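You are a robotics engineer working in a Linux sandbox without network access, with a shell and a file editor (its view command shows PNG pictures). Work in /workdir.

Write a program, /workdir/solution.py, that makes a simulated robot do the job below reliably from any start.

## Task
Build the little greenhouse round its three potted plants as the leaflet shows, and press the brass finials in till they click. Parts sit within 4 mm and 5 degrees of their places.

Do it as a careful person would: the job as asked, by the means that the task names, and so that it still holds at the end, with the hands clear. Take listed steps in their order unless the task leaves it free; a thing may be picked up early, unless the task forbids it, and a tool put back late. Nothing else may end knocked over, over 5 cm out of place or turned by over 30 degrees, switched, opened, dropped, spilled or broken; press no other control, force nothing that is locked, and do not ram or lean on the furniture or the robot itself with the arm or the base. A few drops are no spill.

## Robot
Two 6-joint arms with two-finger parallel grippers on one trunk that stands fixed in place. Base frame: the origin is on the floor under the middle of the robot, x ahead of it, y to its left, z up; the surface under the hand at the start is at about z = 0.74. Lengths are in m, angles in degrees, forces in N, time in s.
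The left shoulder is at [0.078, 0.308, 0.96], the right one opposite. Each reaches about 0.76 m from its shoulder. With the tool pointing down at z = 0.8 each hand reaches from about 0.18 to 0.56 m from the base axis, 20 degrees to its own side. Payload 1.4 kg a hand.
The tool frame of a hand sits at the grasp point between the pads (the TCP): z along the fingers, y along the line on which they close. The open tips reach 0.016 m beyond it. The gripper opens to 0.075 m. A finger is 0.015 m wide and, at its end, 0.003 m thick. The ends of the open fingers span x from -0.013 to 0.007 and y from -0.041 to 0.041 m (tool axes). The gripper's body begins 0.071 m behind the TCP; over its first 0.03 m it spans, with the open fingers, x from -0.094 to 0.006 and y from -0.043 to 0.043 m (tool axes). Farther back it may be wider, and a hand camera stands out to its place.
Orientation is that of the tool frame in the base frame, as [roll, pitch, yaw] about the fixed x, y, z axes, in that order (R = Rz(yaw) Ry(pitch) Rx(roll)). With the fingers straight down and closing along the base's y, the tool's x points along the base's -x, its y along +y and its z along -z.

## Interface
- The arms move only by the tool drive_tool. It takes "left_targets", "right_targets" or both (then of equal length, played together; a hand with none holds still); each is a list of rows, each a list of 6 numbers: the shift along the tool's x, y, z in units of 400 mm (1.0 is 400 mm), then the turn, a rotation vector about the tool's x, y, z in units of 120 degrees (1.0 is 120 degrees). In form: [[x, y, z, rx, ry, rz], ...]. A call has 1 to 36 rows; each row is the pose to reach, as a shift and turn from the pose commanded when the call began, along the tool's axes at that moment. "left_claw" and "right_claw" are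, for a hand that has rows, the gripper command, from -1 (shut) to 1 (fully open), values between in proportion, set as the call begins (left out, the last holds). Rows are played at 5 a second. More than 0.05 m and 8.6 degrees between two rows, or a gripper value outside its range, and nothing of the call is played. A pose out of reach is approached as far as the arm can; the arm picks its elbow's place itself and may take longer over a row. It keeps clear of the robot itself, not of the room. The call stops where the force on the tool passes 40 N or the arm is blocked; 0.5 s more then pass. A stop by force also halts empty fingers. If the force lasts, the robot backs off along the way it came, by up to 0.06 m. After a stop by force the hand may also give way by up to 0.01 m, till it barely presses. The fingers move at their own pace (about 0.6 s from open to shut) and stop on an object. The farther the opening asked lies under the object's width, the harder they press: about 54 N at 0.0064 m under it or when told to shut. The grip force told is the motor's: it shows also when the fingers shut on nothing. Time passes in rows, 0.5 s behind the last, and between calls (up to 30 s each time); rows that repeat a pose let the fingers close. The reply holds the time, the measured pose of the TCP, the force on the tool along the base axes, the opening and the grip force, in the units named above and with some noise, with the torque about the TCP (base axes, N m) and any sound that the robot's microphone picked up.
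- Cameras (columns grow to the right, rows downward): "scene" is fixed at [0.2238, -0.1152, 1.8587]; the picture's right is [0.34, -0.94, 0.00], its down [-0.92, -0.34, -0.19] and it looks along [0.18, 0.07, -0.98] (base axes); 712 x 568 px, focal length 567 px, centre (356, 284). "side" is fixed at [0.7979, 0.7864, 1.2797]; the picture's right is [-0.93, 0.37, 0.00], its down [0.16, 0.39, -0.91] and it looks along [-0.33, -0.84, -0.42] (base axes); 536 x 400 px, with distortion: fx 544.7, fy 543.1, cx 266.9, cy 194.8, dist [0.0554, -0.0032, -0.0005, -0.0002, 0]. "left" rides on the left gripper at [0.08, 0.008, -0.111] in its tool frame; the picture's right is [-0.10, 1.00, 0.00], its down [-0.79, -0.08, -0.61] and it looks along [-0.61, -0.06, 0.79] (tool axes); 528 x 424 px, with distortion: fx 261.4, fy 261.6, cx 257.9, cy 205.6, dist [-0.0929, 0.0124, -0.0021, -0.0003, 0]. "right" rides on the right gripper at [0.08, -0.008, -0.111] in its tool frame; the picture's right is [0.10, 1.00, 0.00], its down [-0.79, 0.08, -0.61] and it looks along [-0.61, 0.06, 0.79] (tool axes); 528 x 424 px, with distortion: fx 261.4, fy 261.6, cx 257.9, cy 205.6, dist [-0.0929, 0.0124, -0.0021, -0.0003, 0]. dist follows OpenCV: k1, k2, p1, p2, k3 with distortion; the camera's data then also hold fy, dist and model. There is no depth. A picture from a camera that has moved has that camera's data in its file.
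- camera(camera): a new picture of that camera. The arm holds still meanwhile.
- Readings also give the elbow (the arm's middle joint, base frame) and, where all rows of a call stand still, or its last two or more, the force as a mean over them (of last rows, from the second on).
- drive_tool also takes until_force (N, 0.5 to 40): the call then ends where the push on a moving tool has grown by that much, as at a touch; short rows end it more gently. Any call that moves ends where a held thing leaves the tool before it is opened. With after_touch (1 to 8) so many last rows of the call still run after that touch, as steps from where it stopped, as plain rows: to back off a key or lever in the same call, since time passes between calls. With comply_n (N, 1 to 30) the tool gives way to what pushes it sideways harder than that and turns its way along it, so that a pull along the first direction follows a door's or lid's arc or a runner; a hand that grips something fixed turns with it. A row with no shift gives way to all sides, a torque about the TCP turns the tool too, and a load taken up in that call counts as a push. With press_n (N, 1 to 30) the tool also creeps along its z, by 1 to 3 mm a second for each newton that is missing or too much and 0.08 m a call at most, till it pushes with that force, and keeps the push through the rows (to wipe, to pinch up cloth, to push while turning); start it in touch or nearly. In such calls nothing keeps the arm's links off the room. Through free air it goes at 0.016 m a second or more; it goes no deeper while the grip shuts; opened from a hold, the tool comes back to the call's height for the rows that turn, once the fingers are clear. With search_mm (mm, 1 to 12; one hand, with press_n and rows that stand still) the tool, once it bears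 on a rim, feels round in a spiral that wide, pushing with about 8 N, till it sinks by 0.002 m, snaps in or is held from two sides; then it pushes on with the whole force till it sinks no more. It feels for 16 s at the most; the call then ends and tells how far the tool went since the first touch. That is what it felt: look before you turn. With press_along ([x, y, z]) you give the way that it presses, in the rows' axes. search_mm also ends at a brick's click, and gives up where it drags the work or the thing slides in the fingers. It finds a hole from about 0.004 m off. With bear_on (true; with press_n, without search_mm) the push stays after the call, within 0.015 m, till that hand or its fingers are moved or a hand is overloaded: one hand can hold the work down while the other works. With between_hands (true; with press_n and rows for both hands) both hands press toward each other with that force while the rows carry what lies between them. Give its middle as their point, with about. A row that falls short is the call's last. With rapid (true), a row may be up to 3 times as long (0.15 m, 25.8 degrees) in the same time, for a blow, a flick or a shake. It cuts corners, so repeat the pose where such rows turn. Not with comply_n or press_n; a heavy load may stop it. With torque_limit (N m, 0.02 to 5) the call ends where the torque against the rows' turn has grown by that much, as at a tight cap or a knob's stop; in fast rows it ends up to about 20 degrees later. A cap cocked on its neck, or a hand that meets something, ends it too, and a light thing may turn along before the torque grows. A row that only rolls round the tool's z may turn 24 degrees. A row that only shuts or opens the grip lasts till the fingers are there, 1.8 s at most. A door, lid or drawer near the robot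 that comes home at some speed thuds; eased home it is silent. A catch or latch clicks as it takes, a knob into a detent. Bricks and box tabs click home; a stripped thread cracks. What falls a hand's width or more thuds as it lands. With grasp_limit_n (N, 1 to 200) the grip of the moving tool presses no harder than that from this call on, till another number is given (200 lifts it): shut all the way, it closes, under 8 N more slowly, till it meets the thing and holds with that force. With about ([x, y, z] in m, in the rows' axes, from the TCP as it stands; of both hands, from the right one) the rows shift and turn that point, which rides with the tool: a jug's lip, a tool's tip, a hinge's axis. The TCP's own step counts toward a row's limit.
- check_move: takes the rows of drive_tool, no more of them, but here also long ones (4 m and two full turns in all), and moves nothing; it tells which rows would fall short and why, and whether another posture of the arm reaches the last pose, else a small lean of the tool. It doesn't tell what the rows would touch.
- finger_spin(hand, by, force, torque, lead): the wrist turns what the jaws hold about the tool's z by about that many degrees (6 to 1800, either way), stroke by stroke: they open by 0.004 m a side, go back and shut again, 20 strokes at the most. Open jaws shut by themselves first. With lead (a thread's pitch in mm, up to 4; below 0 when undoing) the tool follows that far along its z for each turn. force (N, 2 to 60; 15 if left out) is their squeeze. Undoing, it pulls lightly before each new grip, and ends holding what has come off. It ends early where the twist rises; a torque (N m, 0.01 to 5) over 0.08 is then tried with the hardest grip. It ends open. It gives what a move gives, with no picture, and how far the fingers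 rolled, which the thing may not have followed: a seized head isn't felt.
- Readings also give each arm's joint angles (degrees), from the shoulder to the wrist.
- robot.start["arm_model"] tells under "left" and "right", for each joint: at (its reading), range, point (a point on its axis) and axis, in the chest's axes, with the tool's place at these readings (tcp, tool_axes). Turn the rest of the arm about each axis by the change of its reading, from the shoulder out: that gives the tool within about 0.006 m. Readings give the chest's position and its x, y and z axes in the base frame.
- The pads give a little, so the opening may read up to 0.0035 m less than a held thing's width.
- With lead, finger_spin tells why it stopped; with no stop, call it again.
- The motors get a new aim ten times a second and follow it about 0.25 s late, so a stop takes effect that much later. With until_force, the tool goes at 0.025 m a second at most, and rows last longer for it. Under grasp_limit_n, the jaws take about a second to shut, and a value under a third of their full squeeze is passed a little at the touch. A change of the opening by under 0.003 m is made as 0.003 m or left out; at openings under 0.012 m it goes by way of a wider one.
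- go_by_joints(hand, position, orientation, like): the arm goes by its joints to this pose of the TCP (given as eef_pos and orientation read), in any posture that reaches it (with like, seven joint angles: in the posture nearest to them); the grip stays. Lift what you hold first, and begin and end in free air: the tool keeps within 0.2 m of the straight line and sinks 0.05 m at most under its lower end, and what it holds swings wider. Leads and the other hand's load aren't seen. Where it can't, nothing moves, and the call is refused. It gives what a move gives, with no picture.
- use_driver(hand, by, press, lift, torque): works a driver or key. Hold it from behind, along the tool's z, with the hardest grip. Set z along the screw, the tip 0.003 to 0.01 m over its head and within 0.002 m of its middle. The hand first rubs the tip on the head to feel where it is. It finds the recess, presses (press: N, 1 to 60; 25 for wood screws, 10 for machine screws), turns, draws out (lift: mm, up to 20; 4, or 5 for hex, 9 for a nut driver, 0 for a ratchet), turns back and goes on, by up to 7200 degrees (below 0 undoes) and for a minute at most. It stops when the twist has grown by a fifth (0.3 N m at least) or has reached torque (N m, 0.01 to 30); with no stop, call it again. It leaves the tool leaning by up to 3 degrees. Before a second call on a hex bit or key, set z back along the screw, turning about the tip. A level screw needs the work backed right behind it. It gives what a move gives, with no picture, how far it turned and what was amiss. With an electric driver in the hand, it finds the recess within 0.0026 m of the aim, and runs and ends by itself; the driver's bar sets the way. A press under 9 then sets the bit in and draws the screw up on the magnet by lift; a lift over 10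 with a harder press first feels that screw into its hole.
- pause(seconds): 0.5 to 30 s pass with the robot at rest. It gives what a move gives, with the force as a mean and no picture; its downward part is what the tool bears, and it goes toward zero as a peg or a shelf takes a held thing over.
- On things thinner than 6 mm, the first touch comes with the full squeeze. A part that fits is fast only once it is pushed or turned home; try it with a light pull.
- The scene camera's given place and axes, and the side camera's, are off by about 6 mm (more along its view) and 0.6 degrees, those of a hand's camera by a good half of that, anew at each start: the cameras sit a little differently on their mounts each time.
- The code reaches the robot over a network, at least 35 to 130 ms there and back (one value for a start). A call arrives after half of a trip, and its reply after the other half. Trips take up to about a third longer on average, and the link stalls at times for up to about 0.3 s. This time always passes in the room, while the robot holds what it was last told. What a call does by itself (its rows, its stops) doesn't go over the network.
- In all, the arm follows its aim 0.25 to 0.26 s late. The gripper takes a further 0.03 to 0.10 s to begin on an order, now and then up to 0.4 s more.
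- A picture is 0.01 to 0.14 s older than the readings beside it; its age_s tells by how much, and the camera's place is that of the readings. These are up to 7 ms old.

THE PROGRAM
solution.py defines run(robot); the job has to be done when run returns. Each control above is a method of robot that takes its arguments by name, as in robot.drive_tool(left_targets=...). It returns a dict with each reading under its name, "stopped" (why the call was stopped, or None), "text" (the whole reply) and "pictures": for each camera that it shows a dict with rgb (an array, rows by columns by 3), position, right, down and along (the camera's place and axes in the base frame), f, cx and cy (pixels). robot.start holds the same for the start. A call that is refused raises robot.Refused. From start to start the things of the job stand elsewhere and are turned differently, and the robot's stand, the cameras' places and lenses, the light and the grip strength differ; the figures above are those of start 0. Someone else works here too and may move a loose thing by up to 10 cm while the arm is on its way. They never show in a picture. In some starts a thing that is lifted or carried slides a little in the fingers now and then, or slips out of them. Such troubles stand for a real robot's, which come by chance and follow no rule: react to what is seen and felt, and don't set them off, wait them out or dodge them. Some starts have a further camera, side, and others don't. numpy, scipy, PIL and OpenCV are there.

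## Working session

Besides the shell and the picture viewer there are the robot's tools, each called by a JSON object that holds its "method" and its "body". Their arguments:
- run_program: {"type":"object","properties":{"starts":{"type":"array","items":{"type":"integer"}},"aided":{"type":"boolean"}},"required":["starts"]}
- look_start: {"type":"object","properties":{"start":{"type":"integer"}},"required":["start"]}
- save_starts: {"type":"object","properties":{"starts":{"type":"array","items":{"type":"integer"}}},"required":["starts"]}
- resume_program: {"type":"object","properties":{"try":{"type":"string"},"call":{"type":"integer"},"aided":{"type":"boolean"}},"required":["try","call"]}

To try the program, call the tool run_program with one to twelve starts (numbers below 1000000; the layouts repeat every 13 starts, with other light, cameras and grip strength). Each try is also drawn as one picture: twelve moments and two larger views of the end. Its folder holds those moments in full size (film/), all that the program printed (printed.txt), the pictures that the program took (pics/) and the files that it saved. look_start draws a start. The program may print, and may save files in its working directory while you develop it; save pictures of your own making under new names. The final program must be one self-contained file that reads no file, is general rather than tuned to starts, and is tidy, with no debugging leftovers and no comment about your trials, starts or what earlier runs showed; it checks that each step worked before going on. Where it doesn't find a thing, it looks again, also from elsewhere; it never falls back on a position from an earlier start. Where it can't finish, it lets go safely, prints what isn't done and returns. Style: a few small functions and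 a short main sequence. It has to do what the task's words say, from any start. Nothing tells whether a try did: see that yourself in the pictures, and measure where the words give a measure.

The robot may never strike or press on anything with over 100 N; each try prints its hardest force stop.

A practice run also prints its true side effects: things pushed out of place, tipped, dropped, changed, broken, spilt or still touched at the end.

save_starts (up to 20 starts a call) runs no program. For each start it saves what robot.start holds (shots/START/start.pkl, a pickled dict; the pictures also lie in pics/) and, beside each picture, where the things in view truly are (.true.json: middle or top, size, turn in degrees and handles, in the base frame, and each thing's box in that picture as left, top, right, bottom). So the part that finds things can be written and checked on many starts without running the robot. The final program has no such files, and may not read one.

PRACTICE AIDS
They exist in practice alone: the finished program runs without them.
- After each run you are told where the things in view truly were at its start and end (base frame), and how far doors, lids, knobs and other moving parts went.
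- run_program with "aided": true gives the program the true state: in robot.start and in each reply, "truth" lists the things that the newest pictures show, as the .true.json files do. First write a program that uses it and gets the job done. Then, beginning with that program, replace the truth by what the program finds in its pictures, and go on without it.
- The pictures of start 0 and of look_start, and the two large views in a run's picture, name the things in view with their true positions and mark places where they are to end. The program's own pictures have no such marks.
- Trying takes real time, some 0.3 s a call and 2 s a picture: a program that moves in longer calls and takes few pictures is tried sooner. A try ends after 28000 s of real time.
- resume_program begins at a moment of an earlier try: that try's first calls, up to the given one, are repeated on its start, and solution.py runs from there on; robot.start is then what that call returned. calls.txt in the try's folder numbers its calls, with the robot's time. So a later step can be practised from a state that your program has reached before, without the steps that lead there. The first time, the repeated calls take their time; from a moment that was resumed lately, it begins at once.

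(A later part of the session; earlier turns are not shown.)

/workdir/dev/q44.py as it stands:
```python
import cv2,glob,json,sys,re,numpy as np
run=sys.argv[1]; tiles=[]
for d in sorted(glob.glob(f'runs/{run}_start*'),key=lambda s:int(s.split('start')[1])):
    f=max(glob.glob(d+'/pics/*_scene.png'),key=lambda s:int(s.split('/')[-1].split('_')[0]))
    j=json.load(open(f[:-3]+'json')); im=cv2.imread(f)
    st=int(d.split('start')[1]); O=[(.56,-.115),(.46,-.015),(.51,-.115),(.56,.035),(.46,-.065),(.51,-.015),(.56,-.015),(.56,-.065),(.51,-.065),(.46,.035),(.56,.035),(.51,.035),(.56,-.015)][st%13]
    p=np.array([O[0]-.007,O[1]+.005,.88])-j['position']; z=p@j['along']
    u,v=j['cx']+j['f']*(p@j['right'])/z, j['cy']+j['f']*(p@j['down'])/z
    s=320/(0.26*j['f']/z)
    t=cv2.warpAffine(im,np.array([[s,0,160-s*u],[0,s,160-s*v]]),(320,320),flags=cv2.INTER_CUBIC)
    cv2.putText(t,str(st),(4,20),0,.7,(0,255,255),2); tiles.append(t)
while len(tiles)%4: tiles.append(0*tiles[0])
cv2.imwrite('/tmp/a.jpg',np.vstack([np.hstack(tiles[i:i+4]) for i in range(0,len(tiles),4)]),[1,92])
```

{"method": "run_program", "body": {"starts": [104,105,106,107,108,109,110,111,112,113,114,115]}}

```text
start 104: the program ran to its end; ended at 2335 s after 1359 calls; force stops 0; side effects: none; picture: runs/046_start104/film.png
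truly, at the start (base frame, m): small aloe pot middle [0.428, -0.05, 0.778], turned -70.0 degrees; small moss pot middle [0.546, 0.198, 0.778], turned 32.0 degrees; small houseleek pot middle [0.428, -0.193, 0.778], turned -149.0 degrees; corner post middle [0.66, 0.25, 0.816], turned -90.0 degrees; corner post middle [0.6, 0.25, 0.816], turned -90.0 degrees; corner post middle [0.54, 0.25, 0.816], turned -90.0 degrees; corner post middle [0.48, 0.25, 0.816], turned -90.0 degrees; wide pane middle [0.67, 0.11, 0.798], turned -90.0 degrees; narrow pane middle [0.566, 0.11, 0.798], turned -90.0 degrees; wide pane middle [0.618, 0.11, 0.798], turned -90.0 degrees; narrow pane middle [0.514, 0.11, 0.798], turned -90.0 degrees; eaves frame middle [0.625, -0.37, 0.755], turned -90.0 degrees; ridge bar middle [0.447, -0.475, 0.758], turned 0.0 degrees; gable middle [0.455, 0.11, 0.776], turned -90.0 degrees; roof pane middle [0.495, -0.34, 0.758], turned -90.0 degrees; gable middle [0.395, 0.11, 0.776], turned -90.0 degrees
truly, at the end (base frame, m): small aloe pot middle [0.551, -0.06, 0.799], turned -83.0 degrees; small moss pot middle [0.553, -0.107, 0.799], turned -25.0 degrees; small houseleek pot middle [0.553, -0.156, 0.799], turned -102.0 degrees; corner post middle [0.506, -0.029, 0.82], turned 1.0 degrees; corner post middle [0.599, -0.027, 0.82], turned -89.0 degrees; corner post middle [0.509, -0.189, 0.82], turned -89.0 degrees; corner post middle [0.601, -0.187, 0.82], turned -179.0 degrees; wide pane middle [0.508, -0.109, 0.819], turned -89.0 degrees; narrow pane middle [0.553, -0.028, 0.819], turned -179.0 degrees; wide pane middle [0.6, -0.107, 0.819], turned -89.0 degrees; narrow pane middle [0.555, -0.188, 0.819], turned -179.0 degrees; eaves frame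 middle [0.554, -0.108, 0.876], turned -89.0 degrees; ridge bar middle [0.555, -0.108, 0.921], turned 91.0 degrees; gable middle [0.556, -0.174, 0.899], turned -179.0 degrees; roof pane middle [0.515, -0.108, 0.916], turned -89.0 degrees; gable middle [0.554, -0.042, 0.899], turned -179.0 degrees
A setback: no clear way for the left arm.
A setback: the fingers do not get round the finial.
A setback: the fingers do not get round the finial.
A setback: the fingers do not get round the finial.
A setback: the roof does not go in.
A setback: the roof does not go in.
The greenhouse is built.

start 105: the program ran to its end; ended at 1812 s after 1032 calls; force stops 0; side effects: none; picture: runs/046_start105/film.png
truly, at the start (base frame, m): small aloe pot middle [0.343, -0.107, 0.778], turned -30.0 degrees; small moss pot middle [0.261, 0.081, 0.778], turned -154.0 degrees; small houseleek pot middle [0.302, -0.008, 0.778], turned 85.0 degrees; corner post middle [0.56, 0.35, 0.816], turned -90.0 degrees; corner post middle [0.5, 0.35, 0.816], turned -90.0 degrees; corner post middle [0.44, 0.35, 0.816], turned -90.0 degrees; corner post middle [0.38, 0.35, 0.816], turned -90.0 degrees; wide pane middle [0.57, 0.21, 0.798], turned -90.0 degrees; narrow pane middle [0.466, 0.21, 0.798], turned -90.0 degrees; wide pane middle [0.518, 0.21, 0.798], turned -90.0 degrees; narrow pane middle [0.414, 0.21, 0.798], turned -90.0 degrees; eaves frame middle [0.525, -0.27, 0.755], turned -90.0 degrees; ridge bar middle [0.347, -0.375, 0.758], turned 0.0 degrees; gable middle [0.355, 0.21, 0.776], turned -90.0 degrees; roof pane middle [0.395, -0.24, 0.758], turned -90.0 degrees; gable middle [0.295, 0.21, 0.776], turned -90.0 degrees
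truly, at the end (base frame, m): small aloe pot middle [0.449, 0.039, 0.799], turned -138.0 degrees; small moss pot middle [0.451, -0.009, 0.799], turned -169.0 degrees; small houseleek pot middle [0.451, -0.059, 0.799], turned -50.0 degrees; corner post middle [0.404, 0.069, 0.82], turned -89.0 degrees; corner post middle [0.496, 0.071, 0.82], turned -89.0 degrees; corner post middle [0.498, -0.089, 0.82], turned -89.0 degrees; corner post middle [0.406, -0.091, 0.82], turned -179.0 degrees; wide pane middle [0.497, -0.01, 0.819], turned -89.0 degrees; narrow pane middle [0.452, -0.091, 0.819], turned 1.0 degrees; wide pane middle [0.405, -0.011, 0.819], turned -89.0 degrees; narrow pane middle [0.449, 0.07, 0.819], turned 1.0 degrees; eaves frame middle [0.451, -0.01, 0.876], turned -89.0 degrees; ridge bar middle [0.451, -0.009, 0.921], turned 91.0 degrees; gable middle [0.452, -0.076, 0.899], turned -179.0 degrees; roof pane middle [0.491, -0.008, 0.916], turned -89.0 degrees; gable middle [0.45, 0.056, 0.899], turned 1.0 degrees
The greenhouse is built.

start 106: the program ran to its end; ended at 2107 s after 1168 calls; force stops 1, the hardest at 40 N; side effects: none; picture: runs/046_start106/film.png
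truly, at the start (base frame, m): small aloe pot middle [0.392, -0.155, 0.778], turned -53.0 degrees; small moss pot middle [0.378, -0.072, 0.778], turned 31.0 degrees; small houseleek pot middle [0.297, -0.145, 0.778], turned -144.0 degrees; corner post middle [0.61, 0.25, 0.816], turned -90.0 degrees; corner post middle [0.55, 0.25, 0.816], turned -90.0 degrees; corner post middle [0.49, 0.25, 0.816], turned -90.0 degrees; corner post middle [0.43, 0.25, 0.816], turned -90.0 degrees; wide pane middle [0.62, 0.11, 0.798], turned -90.0 degrees; narrow pane middle [0.516, 0.11, 0.798], turned -90.0 degrees; wide pane middle [0.568, 0.11, 0.798], turned -90.0 degrees; narrow pane middle [0.464, 0.11, 0.798], turned -90.0 degrees; eaves frame middle [0.651, -0.421, 0.755], turned -10.0 degrees; ridge bar middle [0.276, -0.294, 0.749], turned 96.0 degrees; gable middle [0.405, 0.11, 0.776], turned -90.0 degrees; roof pane middle [0.492, -0.321, 0.758], turned 81.0 degrees; gable middle [0.345, 0.11, 0.776], turned -90.0 degrees
truly, at the end (base frame, m): small aloe pot middle [0.498, -0.06, 0.799], turned 7.0 degrees; small moss pot middle [0.499, -0.108, 0.799], turned 45.0 degrees; small houseleek pot middle [0.5, -0.154, 0.799], turned -128.0 degrees; corner post middle [0.546, -0.026, 0.82], turned -89.0 degrees; corner post middle [0.456, -0.187, 0.82], turned -89.0 degrees; corner post middle [0.548, -0.186, 0.82], turned -180.0 degrees; corner post middle [0.454, -0.027, 0.82], turned 91.0 degrees; wide pane middle [0.455, -0.107, 0.819], turned -89.0 degrees; narrow pane middle [0.499, -0.026, 0.819], turned -179.0 degrees; wide pane middle [0.547, -0.105, 0.819], turned -89.0 degrees; narrow pane middle [0.501, -0.186, 0.819], turned -179.0 degrees; eaves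 frame middle [0.501, -0.107, 0.876], turned 91.0 degrees; ridge bar middle [0.502, -0.107, 0.921], turned 91.0 degrees; gable middle [0.503, -0.172, 0.899], turned -179.0 degrees; roof pane middle [0.462, -0.107, 0.916], turned 91.0 degrees; gable middle [0.501, -0.04, 0.899], turned -179.0 degrees
A setback: the post is stuck.
A setback: the post is not where it was seen.
A setback: no clear way for the left arm.
A setback: no grip on the post will do.
A setback: the post has moved.
A setback: the left arm can't go straight there.
The greenhouse is built.

start 107: the program ran to its end; ended at 1987 s after 1153 calls; force stops 0; side effects: none; picture: runs/046_start107/film.png
truly, at the start (base frame, m): small aloe pot middle [0.325, -0.042, 0.769], turned 122.0 degrees; small moss pot middle [0.35, 0.262, 0.778], turned -89.0 degrees; small houseleek pot middle [0.405, -0.034, 0.778], turned 113.0 degrees; corner post middle [0.66, 0.4, 0.816], turned -90.0 degrees; corner post middle [0.6, 0.4, 0.816], turned -90.0 degrees; corner post middle [0.54, 0.4, 0.816], turned -90.0 degrees; corner post middle [0.48, 0.4, 0.816], turned -90.0 degrees; wide pane middle [0.67, 0.26, 0.798], turned -90.0 degrees; narrow pane middle [0.566, 0.26, 0.798], turned -90.0 degrees; wide pane middle [0.618, 0.26, 0.798], turned -90.0 degrees; narrow pane middle [0.514, 0.26, 0.798], turned -90.0 degrees; eaves frame middle [0.637, -0.274, 0.755], turned 3.0 degrees; ridge bar middle [0.42, -0.321, 0.758], turned -3.0 degrees; gable middle [0.455, 0.26, 0.776], turned -90.0 degrees; roof pane middle [0.495, -0.19, 0.758], turned -90.0 degrees; gable middle [0.395, 0.26, 0.776], turned -90.0 degrees
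truly, at the end (base frame, m): small aloe pot middle [0.551, 0.088, 0.799], turned 125.0 degrees; small moss pot middle [0.552, 0.041, 0.799], turned -88.0 degrees; small houseleek pot middle [0.552, -0.008, 0.799], turned 72.0 degrees; corner post middle [0.601, -0.039, 0.82], turned -89.0 degrees; corner post middle [0.507, 0.12, 0.82], turned -89.0 degrees; corner post middle [0.599, 0.121, 0.82], turned -89.0 degrees; corner post middle [0.509, -0.04, 0.82], turned 91.0 degrees; wide pane middle [0.6, 0.042, 0.819], turned -89.0 degrees; narrow pane middle [0.552, 0.121, 0.819], turned 1.0 degrees; wide pane middle [0.508, 0.041, 0.819], turned -89.0 degrees; narrow pane middle [0.554, -0.04, 0.819], turned 1.0 degrees; eaves frame middle [0.554, 0.041, 0.876], turned 91.0 degrees; ridge bar middle [0.554, 0.041, 0.921], turned -89.0 degrees; gable middle [0.553, 0.107, 0.899], turned 1.0 degrees; roof pane middle [0.594, 0.041, 0.916], turned -89.0 degrees; gable middle [0.555, -0.026, 0.899], turned -179.0 degrees
The greenhouse is built.

start 108: the program ran to its end; ended at 1908 s after 1025 calls; force stops 0; side effects: none; picture: runs/046_start108/film.png
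truly, at the start (base frame, m): small aloe pot middle [0.358, -0.1, 0.778], turned -91.0 degrees; small moss pot middle [0.226, -0.097, 0.769], turned -84.0 degrees; small houseleek pot middle [0.248, 0.111, 0.778], turned 76.0 degrees; corner post middle [0.56, 0.3, 0.816], turned -90.0 degrees; corner post middle [0.5, 0.3, 0.816], turned -90.0 degrees; corner post middle [0.44, 0.3, 0.816], turned -90.0 degrees; corner post middle [0.38, 0.3, 0.816], turned -90.0 degrees; wide pane middle [0.57, 0.16, 0.798], turned -90.0 degrees; narrow pane middle [0.466, 0.16, 0.798], turned -90.0 degrees; wide pane middle [0.518, 0.16, 0.798], turned -90.0 degrees; narrow pane middle [0.414, 0.16, 0.798], turned -90.0 degrees; eaves frame middle [0.525, -0.32, 0.755], turned -90.0 degrees; ridge bar middle [0.347, -0.425, 0.758], turned 0.0 degrees; gable middle [0.355, 0.16, 0.776], turned -90.0 degrees; roof pane middle [0.42, -0.281, 0.758], turned 86.0 degrees; gable middle [0.295, 0.16, 0.776], turned -90.0 degrees
truly, at the end (base frame, m): small aloe pot middle [0.452, -0.013, 0.799], turned 15.0 degrees; small moss pot middle [0.451, -0.062, 0.799], turned 57.0 degrees; small houseleek pot middle [0.453, -0.109, 0.799], turned 93.0 degrees; corner post middle [0.406, 0.017, 0.82], turned -89.0 degrees; corner post middle [0.498, 0.018, 0.82], turned -179.0 degrees; corner post middle [0.408, -0.143, 0.82], turned -179.0 degrees; corner post middle [0.5, -0.142, 0.82], turned -90.0 degrees; wide pane middle [0.499, -0.061, 0.819], turned -89.0 degrees; narrow pane middle [0.452, 0.018, 0.819], turned 0.0 degrees; wide pane middle [0.407, -0.062, 0.819], turned -89.0 degrees; narrow pane middle [0.454, -0.142, 0.819], turned -179.0 degrees; eaves frame middle [0.454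, -0.062, 0.876], turned -89.0 degrees; ridge bar middle [0.454, -0.062, 0.921], turned 91.0 degrees; gable middle [0.453, 0.004, 0.899], turned 1.0 degrees; roof pane middle [0.494, -0.061, 0.916], turned 91.0 degrees; gable middle [0.455, -0.128, 0.899], turned -179.0 degrees
A setback: no clear way for the right arm.
The greenhouse is built.

start 109: the program ran to its end; ended at 2123 s after 1195 calls; force stops 0; side effects: none; picture: runs/046_start109/film.png
truly, at the start (base frame, m): small aloe pot middle [0.368, -0.23, 0.778], turned -20.0 degrees; small moss pot middle [0.277, 0.371, 0.769], turned 80.0 degrees; small houseleek pot middle [0.539, -0.196, 0.778], turned -105.0 degrees; corner post middle [0.61, 0.35, 0.816], turned -90.0 degrees; corner post middle [0.55, 0.35, 0.816], turned -90.0 degrees; corner post middle [0.49, 0.35, 0.816], turned -90.0 degrees; corner post middle [0.43, 0.35, 0.816], turned -90.0 degrees; wide pane middle [0.62, 0.21, 0.798], turned -90.0 degrees; narrow pane middle [0.516, 0.21, 0.798], turned -90.0 degrees; wide pane middle [0.568, 0.21, 0.798], turned -90.0 degrees; narrow pane middle [0.464, 0.21, 0.798], turned -90.0 degrees; eaves frame middle [0.583, -0.306, 0.755], turned 179.0 degrees; ridge bar middle [0.473, -0.403, 0.758], turned -3.0 degrees; gable middle [0.405, 0.21, 0.776], turned -90.0 degrees; roof pane middle [0.445, -0.24, 0.758], turned -90.0 degrees; gable middle [0.345, 0.21, 0.776], turned -90.0 degrees
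truly, at the end (base frame, m): small aloe pot middle [0.505, 0.038, 0.799], turned -35.0 degrees; small moss pot middle [0.505, -0.009, 0.799], turned -84.0 degrees; small houseleek pot middle [0.505, -0.059, 0.799], turned 61.0 degrees; corner post middle [0.459, 0.069, 0.82], turned -180.0 degrees; corner post middle [0.553, -0.091, 0.82], turned -90.0 degrees; corner post middle [0.551, 0.07, 0.82], turned 90.0 degrees; corner post middle [0.46, -0.091, 0.82], turned 90.0 degrees; wide pane middle [0.46, -0.011, 0.819], turned -90.0 degrees; narrow pane middle [0.507, -0.091, 0.819], turned 0.0 degrees; wide pane middle [0.552, -0.01, 0.819], turned -90.0 degrees; narrow pane middle [0.506, 0.069, 0.819], turned 0.0 degrees; eaves frame middle [0.506, -0.011, 0.876], turned -90.0 degrees; ridge bar middle [0.506, -0.01, 0.921], turned 91.0 degrees; gable middle [0.507, -0.077, 0.899], turned -180.0 degrees; roof pane middle [0.467, -0.01, 0.916], turned -89.0 degrees; gable middle [0.506, 0.056, 0.899], turned 1.0 degrees
The greenhouse is built.

start 110: the program ran to its end; ended at 1955 s after 1053 calls; force stops 0; side effects: none; picture: runs/046_start110/film.png
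truly, at the start (base frame, m): small aloe pot middle [0.4, -0.362, 0.778], turned 67.0 degrees; small moss pot middle [0.421, 0.039, 0.778], turned -159.0 degrees; small houseleek pot middle [0.328, -0.014, 0.769], turned -11.0 degrees; corner post middle [0.66, 0.35, 0.816], turned -90.0 degrees; corner post middle [0.6, 0.35, 0.816], turned -90.0 degrees; corner post middle [0.54, 0.35, 0.816], turned -90.0 degrees; corner post middle [0.48, 0.35, 0.816], turned -90.0 degrees; wide pane middle [0.67, 0.21, 0.798], turned -90.0 degrees; narrow pane middle [0.566, 0.21, 0.798], turned -90.0 degrees; wide pane middle [0.618, 0.21, 0.798], turned -90.0 degrees; narrow pane middle [0.514, 0.21, 0.798], turned -90.0 degrees; eaves frame middle [0.625, -0.27, 0.755], turned -90.0 degrees; ridge bar middle [0.472, -0.414, 0.758], turned -2.0 degrees; gable middle [0.455, 0.21, 0.776], turned -90.0 degrees; roof pane middle [0.495, -0.24, 0.758], turned -90.0 degrees; gable middle [0.395, 0.21, 0.776], turned -90.0 degrees
truly, at the end (base frame, m): small aloe pot middle [0.552, 0.04, 0.799], turned 156.0 degrees; small moss pot middle [0.553, -0.008, 0.799], turned -128.0 degrees; small houseleek pot middle [0.552, -0.056, 0.799], turned -53.0 degrees; corner post middle [0.506, 0.072, 0.82], turned 1.0 degrees; corner post middle [0.598, 0.074, 0.82], turned -89.0 degrees; corner post middle [0.601, -0.086, 0.82], turned -89.0 degrees; corner post middle [0.508, -0.088, 0.82], turned -89.0 degrees; wide pane middle [0.507, -0.008, 0.819], turned -89.0 degrees; narrow pane middle [0.554, -0.087, 0.819], turned -179.0 degrees; wide pane middle [0.599, -0.006, 0.819], turned -89.0 degrees; narrow pane middle [0.552, 0.073, 0.819], turned 1.0 degrees; eaves frame middle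 [0.554, -0.007, 0.876], turned -89.0 degrees; ridge bar middle [0.555, -0.008, 0.921], turned -89.0 degrees; gable middle [0.553, 0.058, 0.899], turned 1.0 degrees; roof pane middle [0.515, -0.008, 0.916], turned -89.0 degrees; gable middle [0.555, -0.074, 0.899], turned -179.0 degrees
The greenhouse is built.

start 111: the program ran to its end; ended at 2482 s after 1461 calls; force stops 0; side effects: gh ridge is still touched; picture: runs/046_start111/film.png
truly, at the start (base frame, m): small aloe pot middle [0.346, -0.104, 0.778], turned 27.0 degrees; small moss pot middle [0.37, 0.023, 0.778], turned -115.0 degrees; small houseleek pot middle [0.452, -0.066, 0.778], turned 154.0 degrees; corner post middle [0.66, 0.3, 0.816], turned -90.0 degrees; corner post middle [0.6, 0.3, 0.816], turned -90.0 degrees; corner post middle [0.54, 0.3, 0.816], turned -90.0 degrees; corner post middle [0.48, 0.3, 0.816], turned -90.0 degrees; wide pane middle [0.67, 0.16, 0.798], turned -90.0 degrees; narrow pane middle [0.566, 0.16, 0.798], turned -90.0 degrees; wide pane middle [0.618, 0.16, 0.798], turned -90.0 degrees; narrow pane middle [0.514, 0.16, 0.798], turned -90.0 degrees; eaves frame middle [0.652, -0.376, 0.755], turned 93.0 degrees; ridge bar middle [0.447, -0.425, 0.758], turned 0.0 degrees; gable middle [0.455, 0.16, 0.776], turned -90.0 degrees; roof pane middle [0.526, -0.219, 0.758], turned 173.0 degrees; gable middle [0.395, 0.16, 0.776], turned -90.0 degrees
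truly, at the end (base frame, m): small aloe pot middle [0.458, -0.021, 0.799], turned 84.0 degrees; small moss pot middle [0.468, -0.069, 0.799], turned 166.0 degrees; small houseleek pot middle [0.477, -0.116, 0.799], turned -148.0 degrees; corner post middle [0.408, 0.003, 0.82], turned 11.0 degrees; corner post middle [0.498, 0.02, 0.82], turned 11.0 degrees; corner post middle [0.438, -0.155, 0.82], turned -79.0 degrees; corner post middle [0.529, -0.137, 0.82], turned -169.0 degrees; wide pane middle [0.423, -0.075, 0.819], turned -79.0 degrees; narrow pane middle [0.453, 0.011, 0.819], turned 11.0 degrees; wide pane middle [0.514, -0.058, 0.819], turned -79.0 degrees; narrow pane middle [0.483, -0.146, 0.819], turned -169.0 degrees; eaves frame middle [0.468, -0.067, 0.876], turned 101.0 degrees; ridge bar middle [0.242, 0.574, 1.082], turned -124.0 degrees; gable middle [0.481, -0.132, 0.899], turned -170.0 degrees; roof pane middle [0.465, -0.225, 0.758], turned -176.0 degrees; gable middle [0.456, -0.002, 0.899], turned 11.0 degrees
A setback: the finial does not show at its place.
A setback: no finial is in sight.
A setback: the ridge does not go in.
A setback: the ridge does not go in.
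A setback: the ridge does not go in.
A setback: something is in the way of laying the ridge down.
A setback: something is in the way of laying the ridge down.
A setback: something is in the way of laying the ridge down.
A setback: something is in the way of laying the ridge down.
A setback: something is in the way of laying the ridge down.
A setback: something is in the way of laying the ridge down.
A setback: something is in the way of laying the ridge down.
A setback: something is in the way of laying the ridge down.
A setback: something is in the way of laying the ridge down.
A setback: something is in the way of laying the ridge down.
A setback: something is in the way of laying the ridge down.
A setback: something is in the way of laying the ridge down.
A setback: something is in the way of laying the ridge down.
A setback: something is in the way of laying the ridge down.
A setback: something is in the way of laying the ridge down.
A setback: something is in the way of laying the ridge down.
Stopped: the ridge can't be built in.
A setback: something is in the way of laying the ridge down.
A setback: something is in the way of laying the ridge down.
A setback: something is in the way of laying the ridge down.
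A setback: something is in the way of laying the ridge down.
A setback: something is in the way of laying the ridge down.
Not built in: ridge, finial, roof, roof.

start 112: the program ran to its end; ended at 1904 s after 1069 calls; force stops 0; side effects: none; picture: runs/046_start112/film.png
truly, at the start (base frame, m): small aloe pot middle [0.275, -0.035, 0.769], turned -112.0 degrees; small moss pot middle [0.366, 0.05, 0.778], turned -149.0 degrees; small houseleek pot middle [0.554, -0.215, 0.778], turned -91.0 degrees; corner post middle [0.61, 0.3, 0.816], turned -90.0 degrees; corner post middle [0.55, 0.3, 0.816], turned -90.0 degrees; corner post middle [0.49, 0.3, 0.816], turned -90.0 degrees; corner post middle [0.43, 0.3, 0.816], turned -90.0 degrees; wide pane middle [0.62, 0.16, 0.798], turned -90.0 degrees; narrow pane middle [0.516, 0.16, 0.798], turned -90.0 degrees; wide pane middle [0.568, 0.16, 0.798], turned -90.0 degrees; narrow pane middle [0.464, 0.16, 0.798], turned -90.0 degrees; eaves frame middle [0.57, -0.371, 0.755], turned -96.0 degrees; ridge bar middle [0.397, -0.425, 0.758], turned 0.0 degrees; gable middle [0.405, 0.16, 0.776], turned -90.0 degrees; roof pane middle [0.445, -0.29, 0.758], turned -90.0 degrees; gable middle [0.345, 0.16, 0.776], turned -90.0 degrees
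truly, at the end (base frame, m): small aloe pot middle [0.499, -0.01, 0.799], turned -154.0 degrees; small moss pot middle [0.501, -0.059, 0.799], turned 180.0 degrees; small houseleek pot middle [0.502, -0.106, 0.799], turned -16.0 degrees; corner post middle [0.454, 0.021, 0.82], turned -179.0 degrees; corner post middle [0.547, 0.022, 0.82], turned 91.0 degrees; corner post middle [0.457, -0.139, 0.82], turned -89.0 degrees; corner post middle [0.549, -0.138, 0.82], turned -89.0 degrees; wide pane middle [0.456, -0.059, 0.819], turned -89.0 degrees; narrow pane middle [0.5, 0.021, 0.819], turned 1.0 degrees; wide pane middle [0.548, -0.058, 0.819], turned -89.0 degrees; narrow pane middle [0.502, -0.138, 0.819], turned -179.0 degrees; eaves frame middle [0.502, -0.058, 0.876], turned -89.0 degrees; ridge bar middle [0.502, -0.058, 0.921], turned 91.0 degrees; gable middle [0.503, -0.124, 0.899], turned -179.0 degrees; roof pane middle [0.462, -0.058, 0.916], turned -89.0 degrees; gable middle [0.501, 0.008, 0.899], turned 1.0 degrees
The greenhouse is built.

start 113: the program ran to its end; ended at 1857 s after 1054 calls; force stops 0; side effects: none; picture: runs/046_start113/film.png
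truly, at the start (base frame, m): small aloe pot middle [0.271, 0.096, 0.778], turned -54.0 degrees; small moss pot middle [0.247, -0.067, 0.778], turned -82.0 degrees; small houseleek pot middle [0.443, 0.176, 0.778], turned -101.0 degrees; corner post middle [0.56, 0.4, 0.816], turned -90.0 degrees; corner post middle [0.5, 0.4, 0.816], turned -90.0 degrees; corner post middle [0.44, 0.4, 0.816], turned -90.0 degrees; corner post middle [0.38, 0.4, 0.816], turned -90.0 degrees; wide pane middle [0.57, 0.26, 0.798], turned -90.0 degrees; narrow pane middle [0.466, 0.26, 0.798], turned -90.0 degrees; wide pane middle [0.518, 0.26, 0.798], turned -90.0 degrees; narrow pane middle [0.414, 0.26, 0.798], turned -90.0 degrees; eaves frame middle [0.525, -0.22, 0.755], turned -90.0 degrees; ridge bar middle [0.347, -0.325, 0.758], turned 0.0 degrees; gable middle [0.355, 0.26, 0.776], turned -90.0 degrees; roof pane middle [0.395, -0.19, 0.758], turned -90.0 degrees; gable middle [0.295, 0.26, 0.776], turned -90.0 degrees
truly, at the end (base frame, m): small aloe pot middle [0.453, 0.085, 0.799], turned -83.0 degrees; small moss pot middle [0.454, 0.036, 0.799], turned 68.0 degrees; small houseleek pot middle [0.455, -0.01, 0.799], turned -84.0 degrees; corner post middle [0.408, 0.115, 0.82], turned 91.0 degrees; corner post middle [0.502, -0.044, 0.82], turned -179.0 degrees; corner post middle [0.5, 0.116, 0.82], turned 91.0 degrees; corner post middle [0.41, -0.045, 0.82], turned 91.0 degrees; wide pane middle [0.501, 0.036, 0.819], turned -89.0 degrees; narrow pane middle [0.456, -0.044, 0.819], turned 1.0 degrees; wide pane middle [0.409, 0.035, 0.819], turned -89.0 degrees; narrow pane middle [0.454, 0.116, 0.819], turned -179.0 degrees; eaves frame middle [0.456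, 0.035, 0.876], turned -89.0 degrees; ridge bar middle [0.456, 0.035, 0.921], turned 90.0 degrees; gable middle [0.456, -0.031, 0.899], turned 1.0 degrees; roof pane middle [0.495, 0.035, 0.916], turned -90.0 degrees; gable middle [0.455, 0.101, 0.899], turned 1.0 degrees
The greenhouse is built.

start 114: the program ran to its end; ended at 2056 s after 1109 calls; force stops 0; side effects: none; picture: runs/046_start114/film.png
truly, at the start (base frame, m): small aloe pot middle [0.432, 0.134, 0.778], turned -95.0 degrees; small moss pot middle [0.349, 0.222, 0.778], turned -120.0 degrees; small houseleek pot middle [0.44, 0.0, 0.778], turned -56.0 degrees; corner post middle [0.66, 0.4, 0.816], turned -90.0 degrees; corner post middle [0.6, 0.4, 0.816], turned -90.0 degrees; corner post middle [0.54, 0.4, 0.816], turned -90.0 degrees; corner post middle [0.48, 0.4, 0.816], turned -90.0 degrees; wide pane middle [0.67, 0.26, 0.798], turned -90.0 degrees; narrow pane middle [0.566, 0.26, 0.798], turned -90.0 degrees; wide pane middle [0.618, 0.26, 0.798], turned -90.0 degrees; narrow pane middle [0.514, 0.26, 0.798], turned -90.0 degrees; eaves frame middle [0.625, -0.22, 0.755], turned -90.0 degrees; ridge bar middle [0.477, -0.345, 0.758], turned 5.0 degrees; gable middle [0.455, 0.26, 0.776], turned -90.0 degrees; roof pane middle [0.522, -0.224, 0.758], turned 89.0 degrees; gable middle [0.395, 0.26, 0.776], turned -90.0 degrees
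truly, at the end (base frame, m): small aloe pot middle [0.551, 0.086, 0.799], turned 177.0 degrees; small moss pot middle [0.552, 0.039, 0.799], turned -60.0 degrees; small houseleek pot middle [0.552, -0.008, 0.799], turned -85.0 degrees; corner post middle [0.6, -0.041, 0.82], turned -89.0 degrees; corner post middle [0.506, 0.118, 0.82], turned 91.0 degrees; corner post middle [0.598, 0.12, 0.82], turned -89.0 degrees; corner post middle [0.508, -0.042, 0.82], turned -89.0 degrees; wide pane middle [0.599, 0.04, 0.819], turned -89.0 degrees; narrow pane middle [0.551, 0.119, 0.819], turned 1.0 degrees; wide pane middle [0.507, 0.039, 0.819], turned -89.0 degrees; narrow pane middle [0.553, -0.041, 0.819], turned 1.0 degrees; eaves frame middle [0.554, 0.038, 0.876], turned -89.0 degrees; ridge bar middle [0.554, 0.038, 0.921], turned 91.0 degrees; gable middle [0.555, -0.028, 0.899], turned 1.0 degrees; roof pane middle [0.514, 0.038, 0.916], turned 91.0 degrees; gable middle [0.553, 0.104, 0.899], turned 1.0 degrees
The greenhouse is built.

start 115: the program ran to its end; ended at 1991 s after 1108 calls; force stops 0; side effects: none; picture: runs/046_start115/film.png
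truly, at the start (base frame, m): small aloe pot middle [0.305, -0.068, 0.778], turned 89.0 degrees; small moss pot middle [0.297, 0.225, 0.778], turned -99.0 degrees; small houseleek pot middle [0.389, -0.007, 0.778], turned 7.0 degrees; corner post middle [0.61, 0.4, 0.816], turned -90.0 degrees; corner post middle [0.55, 0.4, 0.816], turned -90.0 degrees; corner post middle [0.49, 0.4, 0.816], turned -90.0 degrees; corner post middle [0.43, 0.4, 0.816], turned -90.0 degrees; wide pane middle [0.62, 0.26, 0.798], turned -90.0 degrees; narrow pane middle [0.516, 0.26, 0.798], turned -90.0 degrees; wide pane middle [0.568, 0.26, 0.798], turned -90.0 degrees; narrow pane middle [0.464, 0.26, 0.798], turned -90.0 degrees; eaves frame middle [0.575, -0.22, 0.755], turned -90.0 degrees; ridge bar middle [0.336, -0.314, 0.758], turned -5.0 degrees; gable middle [0.405, 0.26, 0.776], turned -90.0 degrees; roof pane middle [0.445, -0.19, 0.758], turned -90.0 degrees; gable middle [0.345, 0.26, 0.776], turned -90.0 degrees
truly, at the end (base frame, m): small aloe pot middle [0.501, 0.09, 0.799], turned 91.0 degrees; small moss pot middle [0.502, 0.043, 0.799], turned -23.0 degrees; small houseleek pot middle [0.505, -0.006, 0.799], turned 97.0 degrees; corner post middle [0.457, 0.121, 0.82], turned 91.0 degrees; corner post middle [0.55, -0.038, 0.82], turned 0.0 degrees; corner post middle [0.549, 0.122, 0.82], turned -90.0 degrees; corner post middle [0.458, -0.039, 0.82], turned -89.0 degrees; wide pane middle [0.457, 0.042, 0.819], turned -90.0 degrees; narrow pane middle [0.504, -0.039, 0.819], turned 0.0 degrees; wide pane middle [0.549, 0.042, 0.819], turned -90.0 degrees; narrow pane middle [0.503, 0.121, 0.819], turned 0.0 degrees; eaves frame middle [0.503, 0.042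, 0.876], turned -89.0 degrees; ridge bar middle [0.504, 0.042, 0.921], turned -89.0 degrees; gable middle [0.503, 0.108, 0.899], turned 1.0 degrees; roof pane middle [0.464, 0.042, 0.916], turned -89.0 degrees; gable middle [0.505, -0.024, 0.899], turned 1.0 degrees
A setback: the eaves has slipped out.
The greenhouse is built.
```

```bash
cd /workdir && python dev/q44.py 046 && ls -la /tmp/a.jpg
```

```text
-rw-r--r-- 1 agent agent 309885 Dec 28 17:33 /tmp/a.jpg
```

View /tmp/a.jpg

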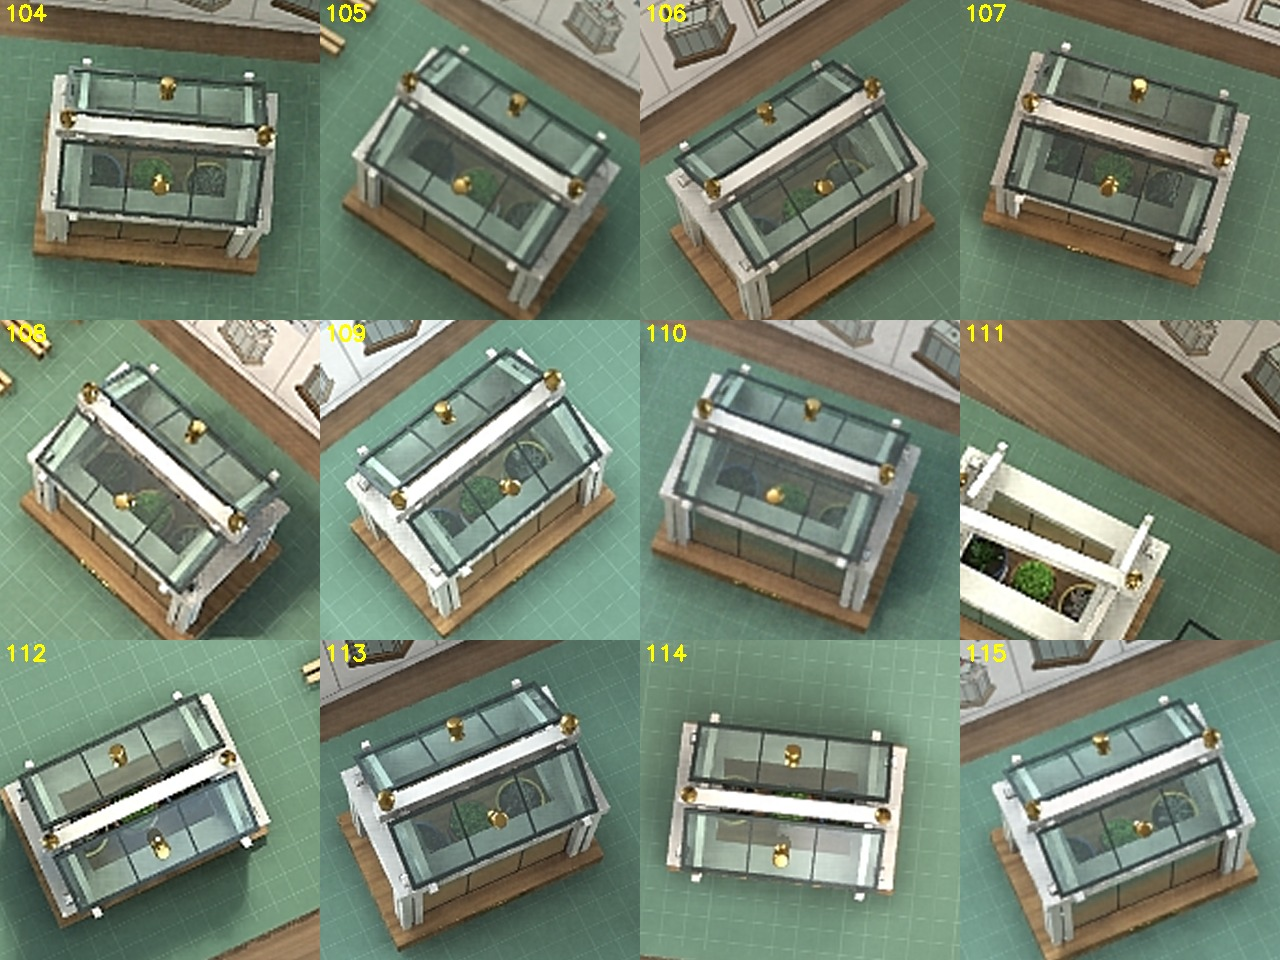

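View /workdir/runs/046_start111/film.png

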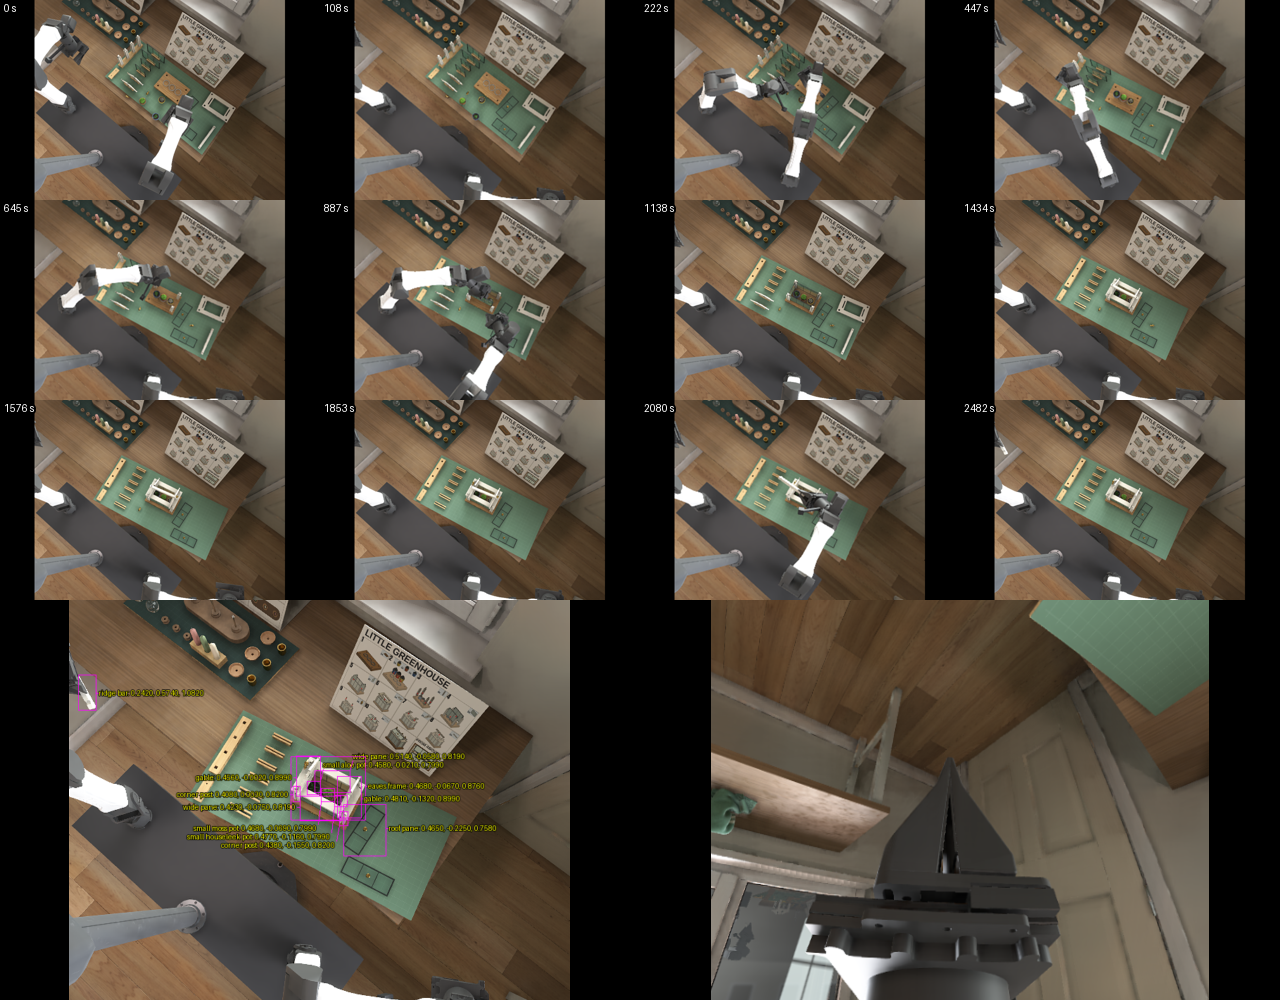

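```bash
cd /workdir && ls src && wc -l src/* && grep -n "in the way of laying" -r src && tail -n 150 runs/046_start111/calls.txt | cut -c1-170 | head -150
```

```text
a_kin.py
b_vis.py
c_shapes.py
d_arm.py
e_shop.py
f_plan.py
g_find.py
h_work.py
i_main.py
   127 src/a_kin.py
   328 src/b_vis.py
   220 src/c_shapes.py
   300 src/d_arm.py
   338 src/e_shop.py
   244 src/f_plan.py
   346 src/g_find.py
   615 src/h_work.py
    13 src/i_main.py
  2531 total
src/h_work.py:293:        raise Trouble(f"something is in the way of laying the {part.name} down")
1312 2236.0 s drive_tool
1313 2236.7 s go_by_joints
1314 2236.8 s camera
1315 2239.9 s drive_tool
1316 2241.3 s drive_tool
1317 2242.4 s drive_tool
1318 2243.8 s drive_tool
1319 2247.5 s drive_tool
1320 2248.3 s go_by_joints
1321 2248.3 s camera
1322 2250.8 s drive_tool
1323 2252.1 s drive_tool
1324 2253.3 s drive_tool
1325 2254.4 s drive_tool
1326 2258.2 s drive_tool
1327 2258.9 s go_by_joints
1328 2259.0 s camera
1329 2261.0 s drive_tool
1330 2262.3 s drive_tool
1331 2263.5 s drive_tool
1332 2264.6 s drive_tool
1333 2269.2 s drive_tool
1334 2270.0 s go_by_joints
1335 2270.0 s camera
1336 2271.8 s drive_tool
1337 2273.1 s drive_tool
1338 2274.3 s drive_tool
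1339 2275.4 s drive_tool
1340 2279.1 s drive_tool
1341 2279.9 s go_by_joints
1342 2279.9 s camera
1343 2281.7 s drive_tool
1344 2283.1 s drive_tool
1345 2284.4 s drive_tool
1346 2285.8 s drive_tool
1347 2291.1 s drive_tool
1348 2291.8 s go_by_joints
1349 2291.8 s camera
1350 2293.8 s drive_tool
1351 2295.1 s drive_tool
1352 2296.5 s drive_tool
1353 2297.6 s drive_tool
1354 2299.0 s drive_tool
1355 2302.2 s drive_tool
1356 2303.0 s go_by_joints
1357 2303.0 s camera
1358 2304.9 s drive_tool
1359 2306.3 s drive_tool
1360 2307.4 s drive_tool
1361 2308.8 s drive_tool
1362 2313.1 s drive_tool
1363 2313.8 s go_by_joints
1364 2313.8 s camera
1365 2315.7 s drive_tool
1366 2317.0 s drive_tool
1367 2318.2 s drive_tool
1368 2319.3 s drive_tool
1369 2327.3 s drive_tool
1370 2328.1 s go_by_joints
1371 2328.2 s camera
1372 2330.3 s drive_tool
1373 2331.6 s drive_tool
1374 2332.8 s drive_tool
1375 2333.9 s drive_tool
1376 2342.2 s drive_tool
1377 2342.9 s go_by_joints
1378 2343.0 s camera
1379 2345.1 s drive_tool
1380 2346.4 s drive_tool
1381 2347.6 s drive_tool
1382 2348.7 s drive_tool
1383 2352.8 s drive_tool
1384 2353.5 s go_by_joints
1385 2353.6 s camera
1386 2355.7 s drive_tool
1387 2357.0 s drive_tool
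1388 2358.2 s drive_tool
1389 2359.3 s drive_tool
1390 2363.9 s drive_tool
1391 2364.7 s go_by_joints
1392 2364.8 s camera
1393 2366.8 s drive_tool
1394 2368.1 s drive_tool
1395 2369.3 s drive_tool
1396 2370.4 s drive_tool
1397 2374.1 s drive_tool
1398 2374.8 s go_by_joints
1399 2374.9 s camera
1400 2376.7 s drive_tool
1401 2378.1 s drive_tool
1402 2379.2 s drive_tool
1403 2380.4 s drive_tool
1404 2384.9 s drive_tool
1405 2385.7 s go_by_joints
1406 2385.7 s camera
1407 2387.8 s drive_tool
1408 2389.1 s drive_tool
1409 2390.3 s drive_tool
1410 2391.4 s drive_tool
1411 2394.4 s drive_tool
1412 2395.2 s go_by_joints
1413 2395.3 s camera
1414 2397.1 s drive_tool
1415 2398.4 s drive_tool
1416 2399.6 s drive_tool
1417 2400.7 s drive_tool
1418 2408.7 s drive_tool
1419 2409.5 s go_by_joints
1420 2409.5 s camera
1421 2411.5 s drive_tool
1422 2412.9 s drive_tool
1423 2414.0 s drive_tool
1424 2415.4 s drive_tool
1425 2421.5 s drive_tool
1426 2422.3 s go_by_joints
1427 2422.3 s camera
1428 2423.9 s drive_tool
1429 2425.2 s drive_tool
1430 2426.4 s drive_tool
1431 2427.5 s drive_tool
1432 2433.3 s drive_tool
1433 2434.1 s go_by_joints
1434 2434.2 s camera
1435 2436.1 s drive_tool
1436 2437.5 s drive_tool
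1437 2438.7 s drive_tool
1438 2439.8 s drive_tool
1439 2445.4 s drive_tool
1440 2446.2 s go_by_joints
1441 2446.2 s camera
1442 2447.8 s drive_tool
1443 2449.2 s drive_tool
1444 2450.3 s drive_tool
1445 2451.5 s drive_tool
1446 2455.1 s drive_tool
1447 2455.9 s go_by_joints
1448 2455.9 s camera
1449 2457.7 s drive_tool
1450 2459.1 s drive_tool
1451 2460.2 s drive_tool
1452 2461.4 s drive_tool
1453 2467.9 s drive_tool
1454 2468.7 s go_by_joints
1455 2468.7 s camera
1456 2470.7 s drive_tool
1457 2472.0 s drive_tool
1458 2473.2 s drive_tool
1459 2474.3 s drive_tool
1460 2481.2 s drive_tool
1461 2482.0 s go_by_joints
```

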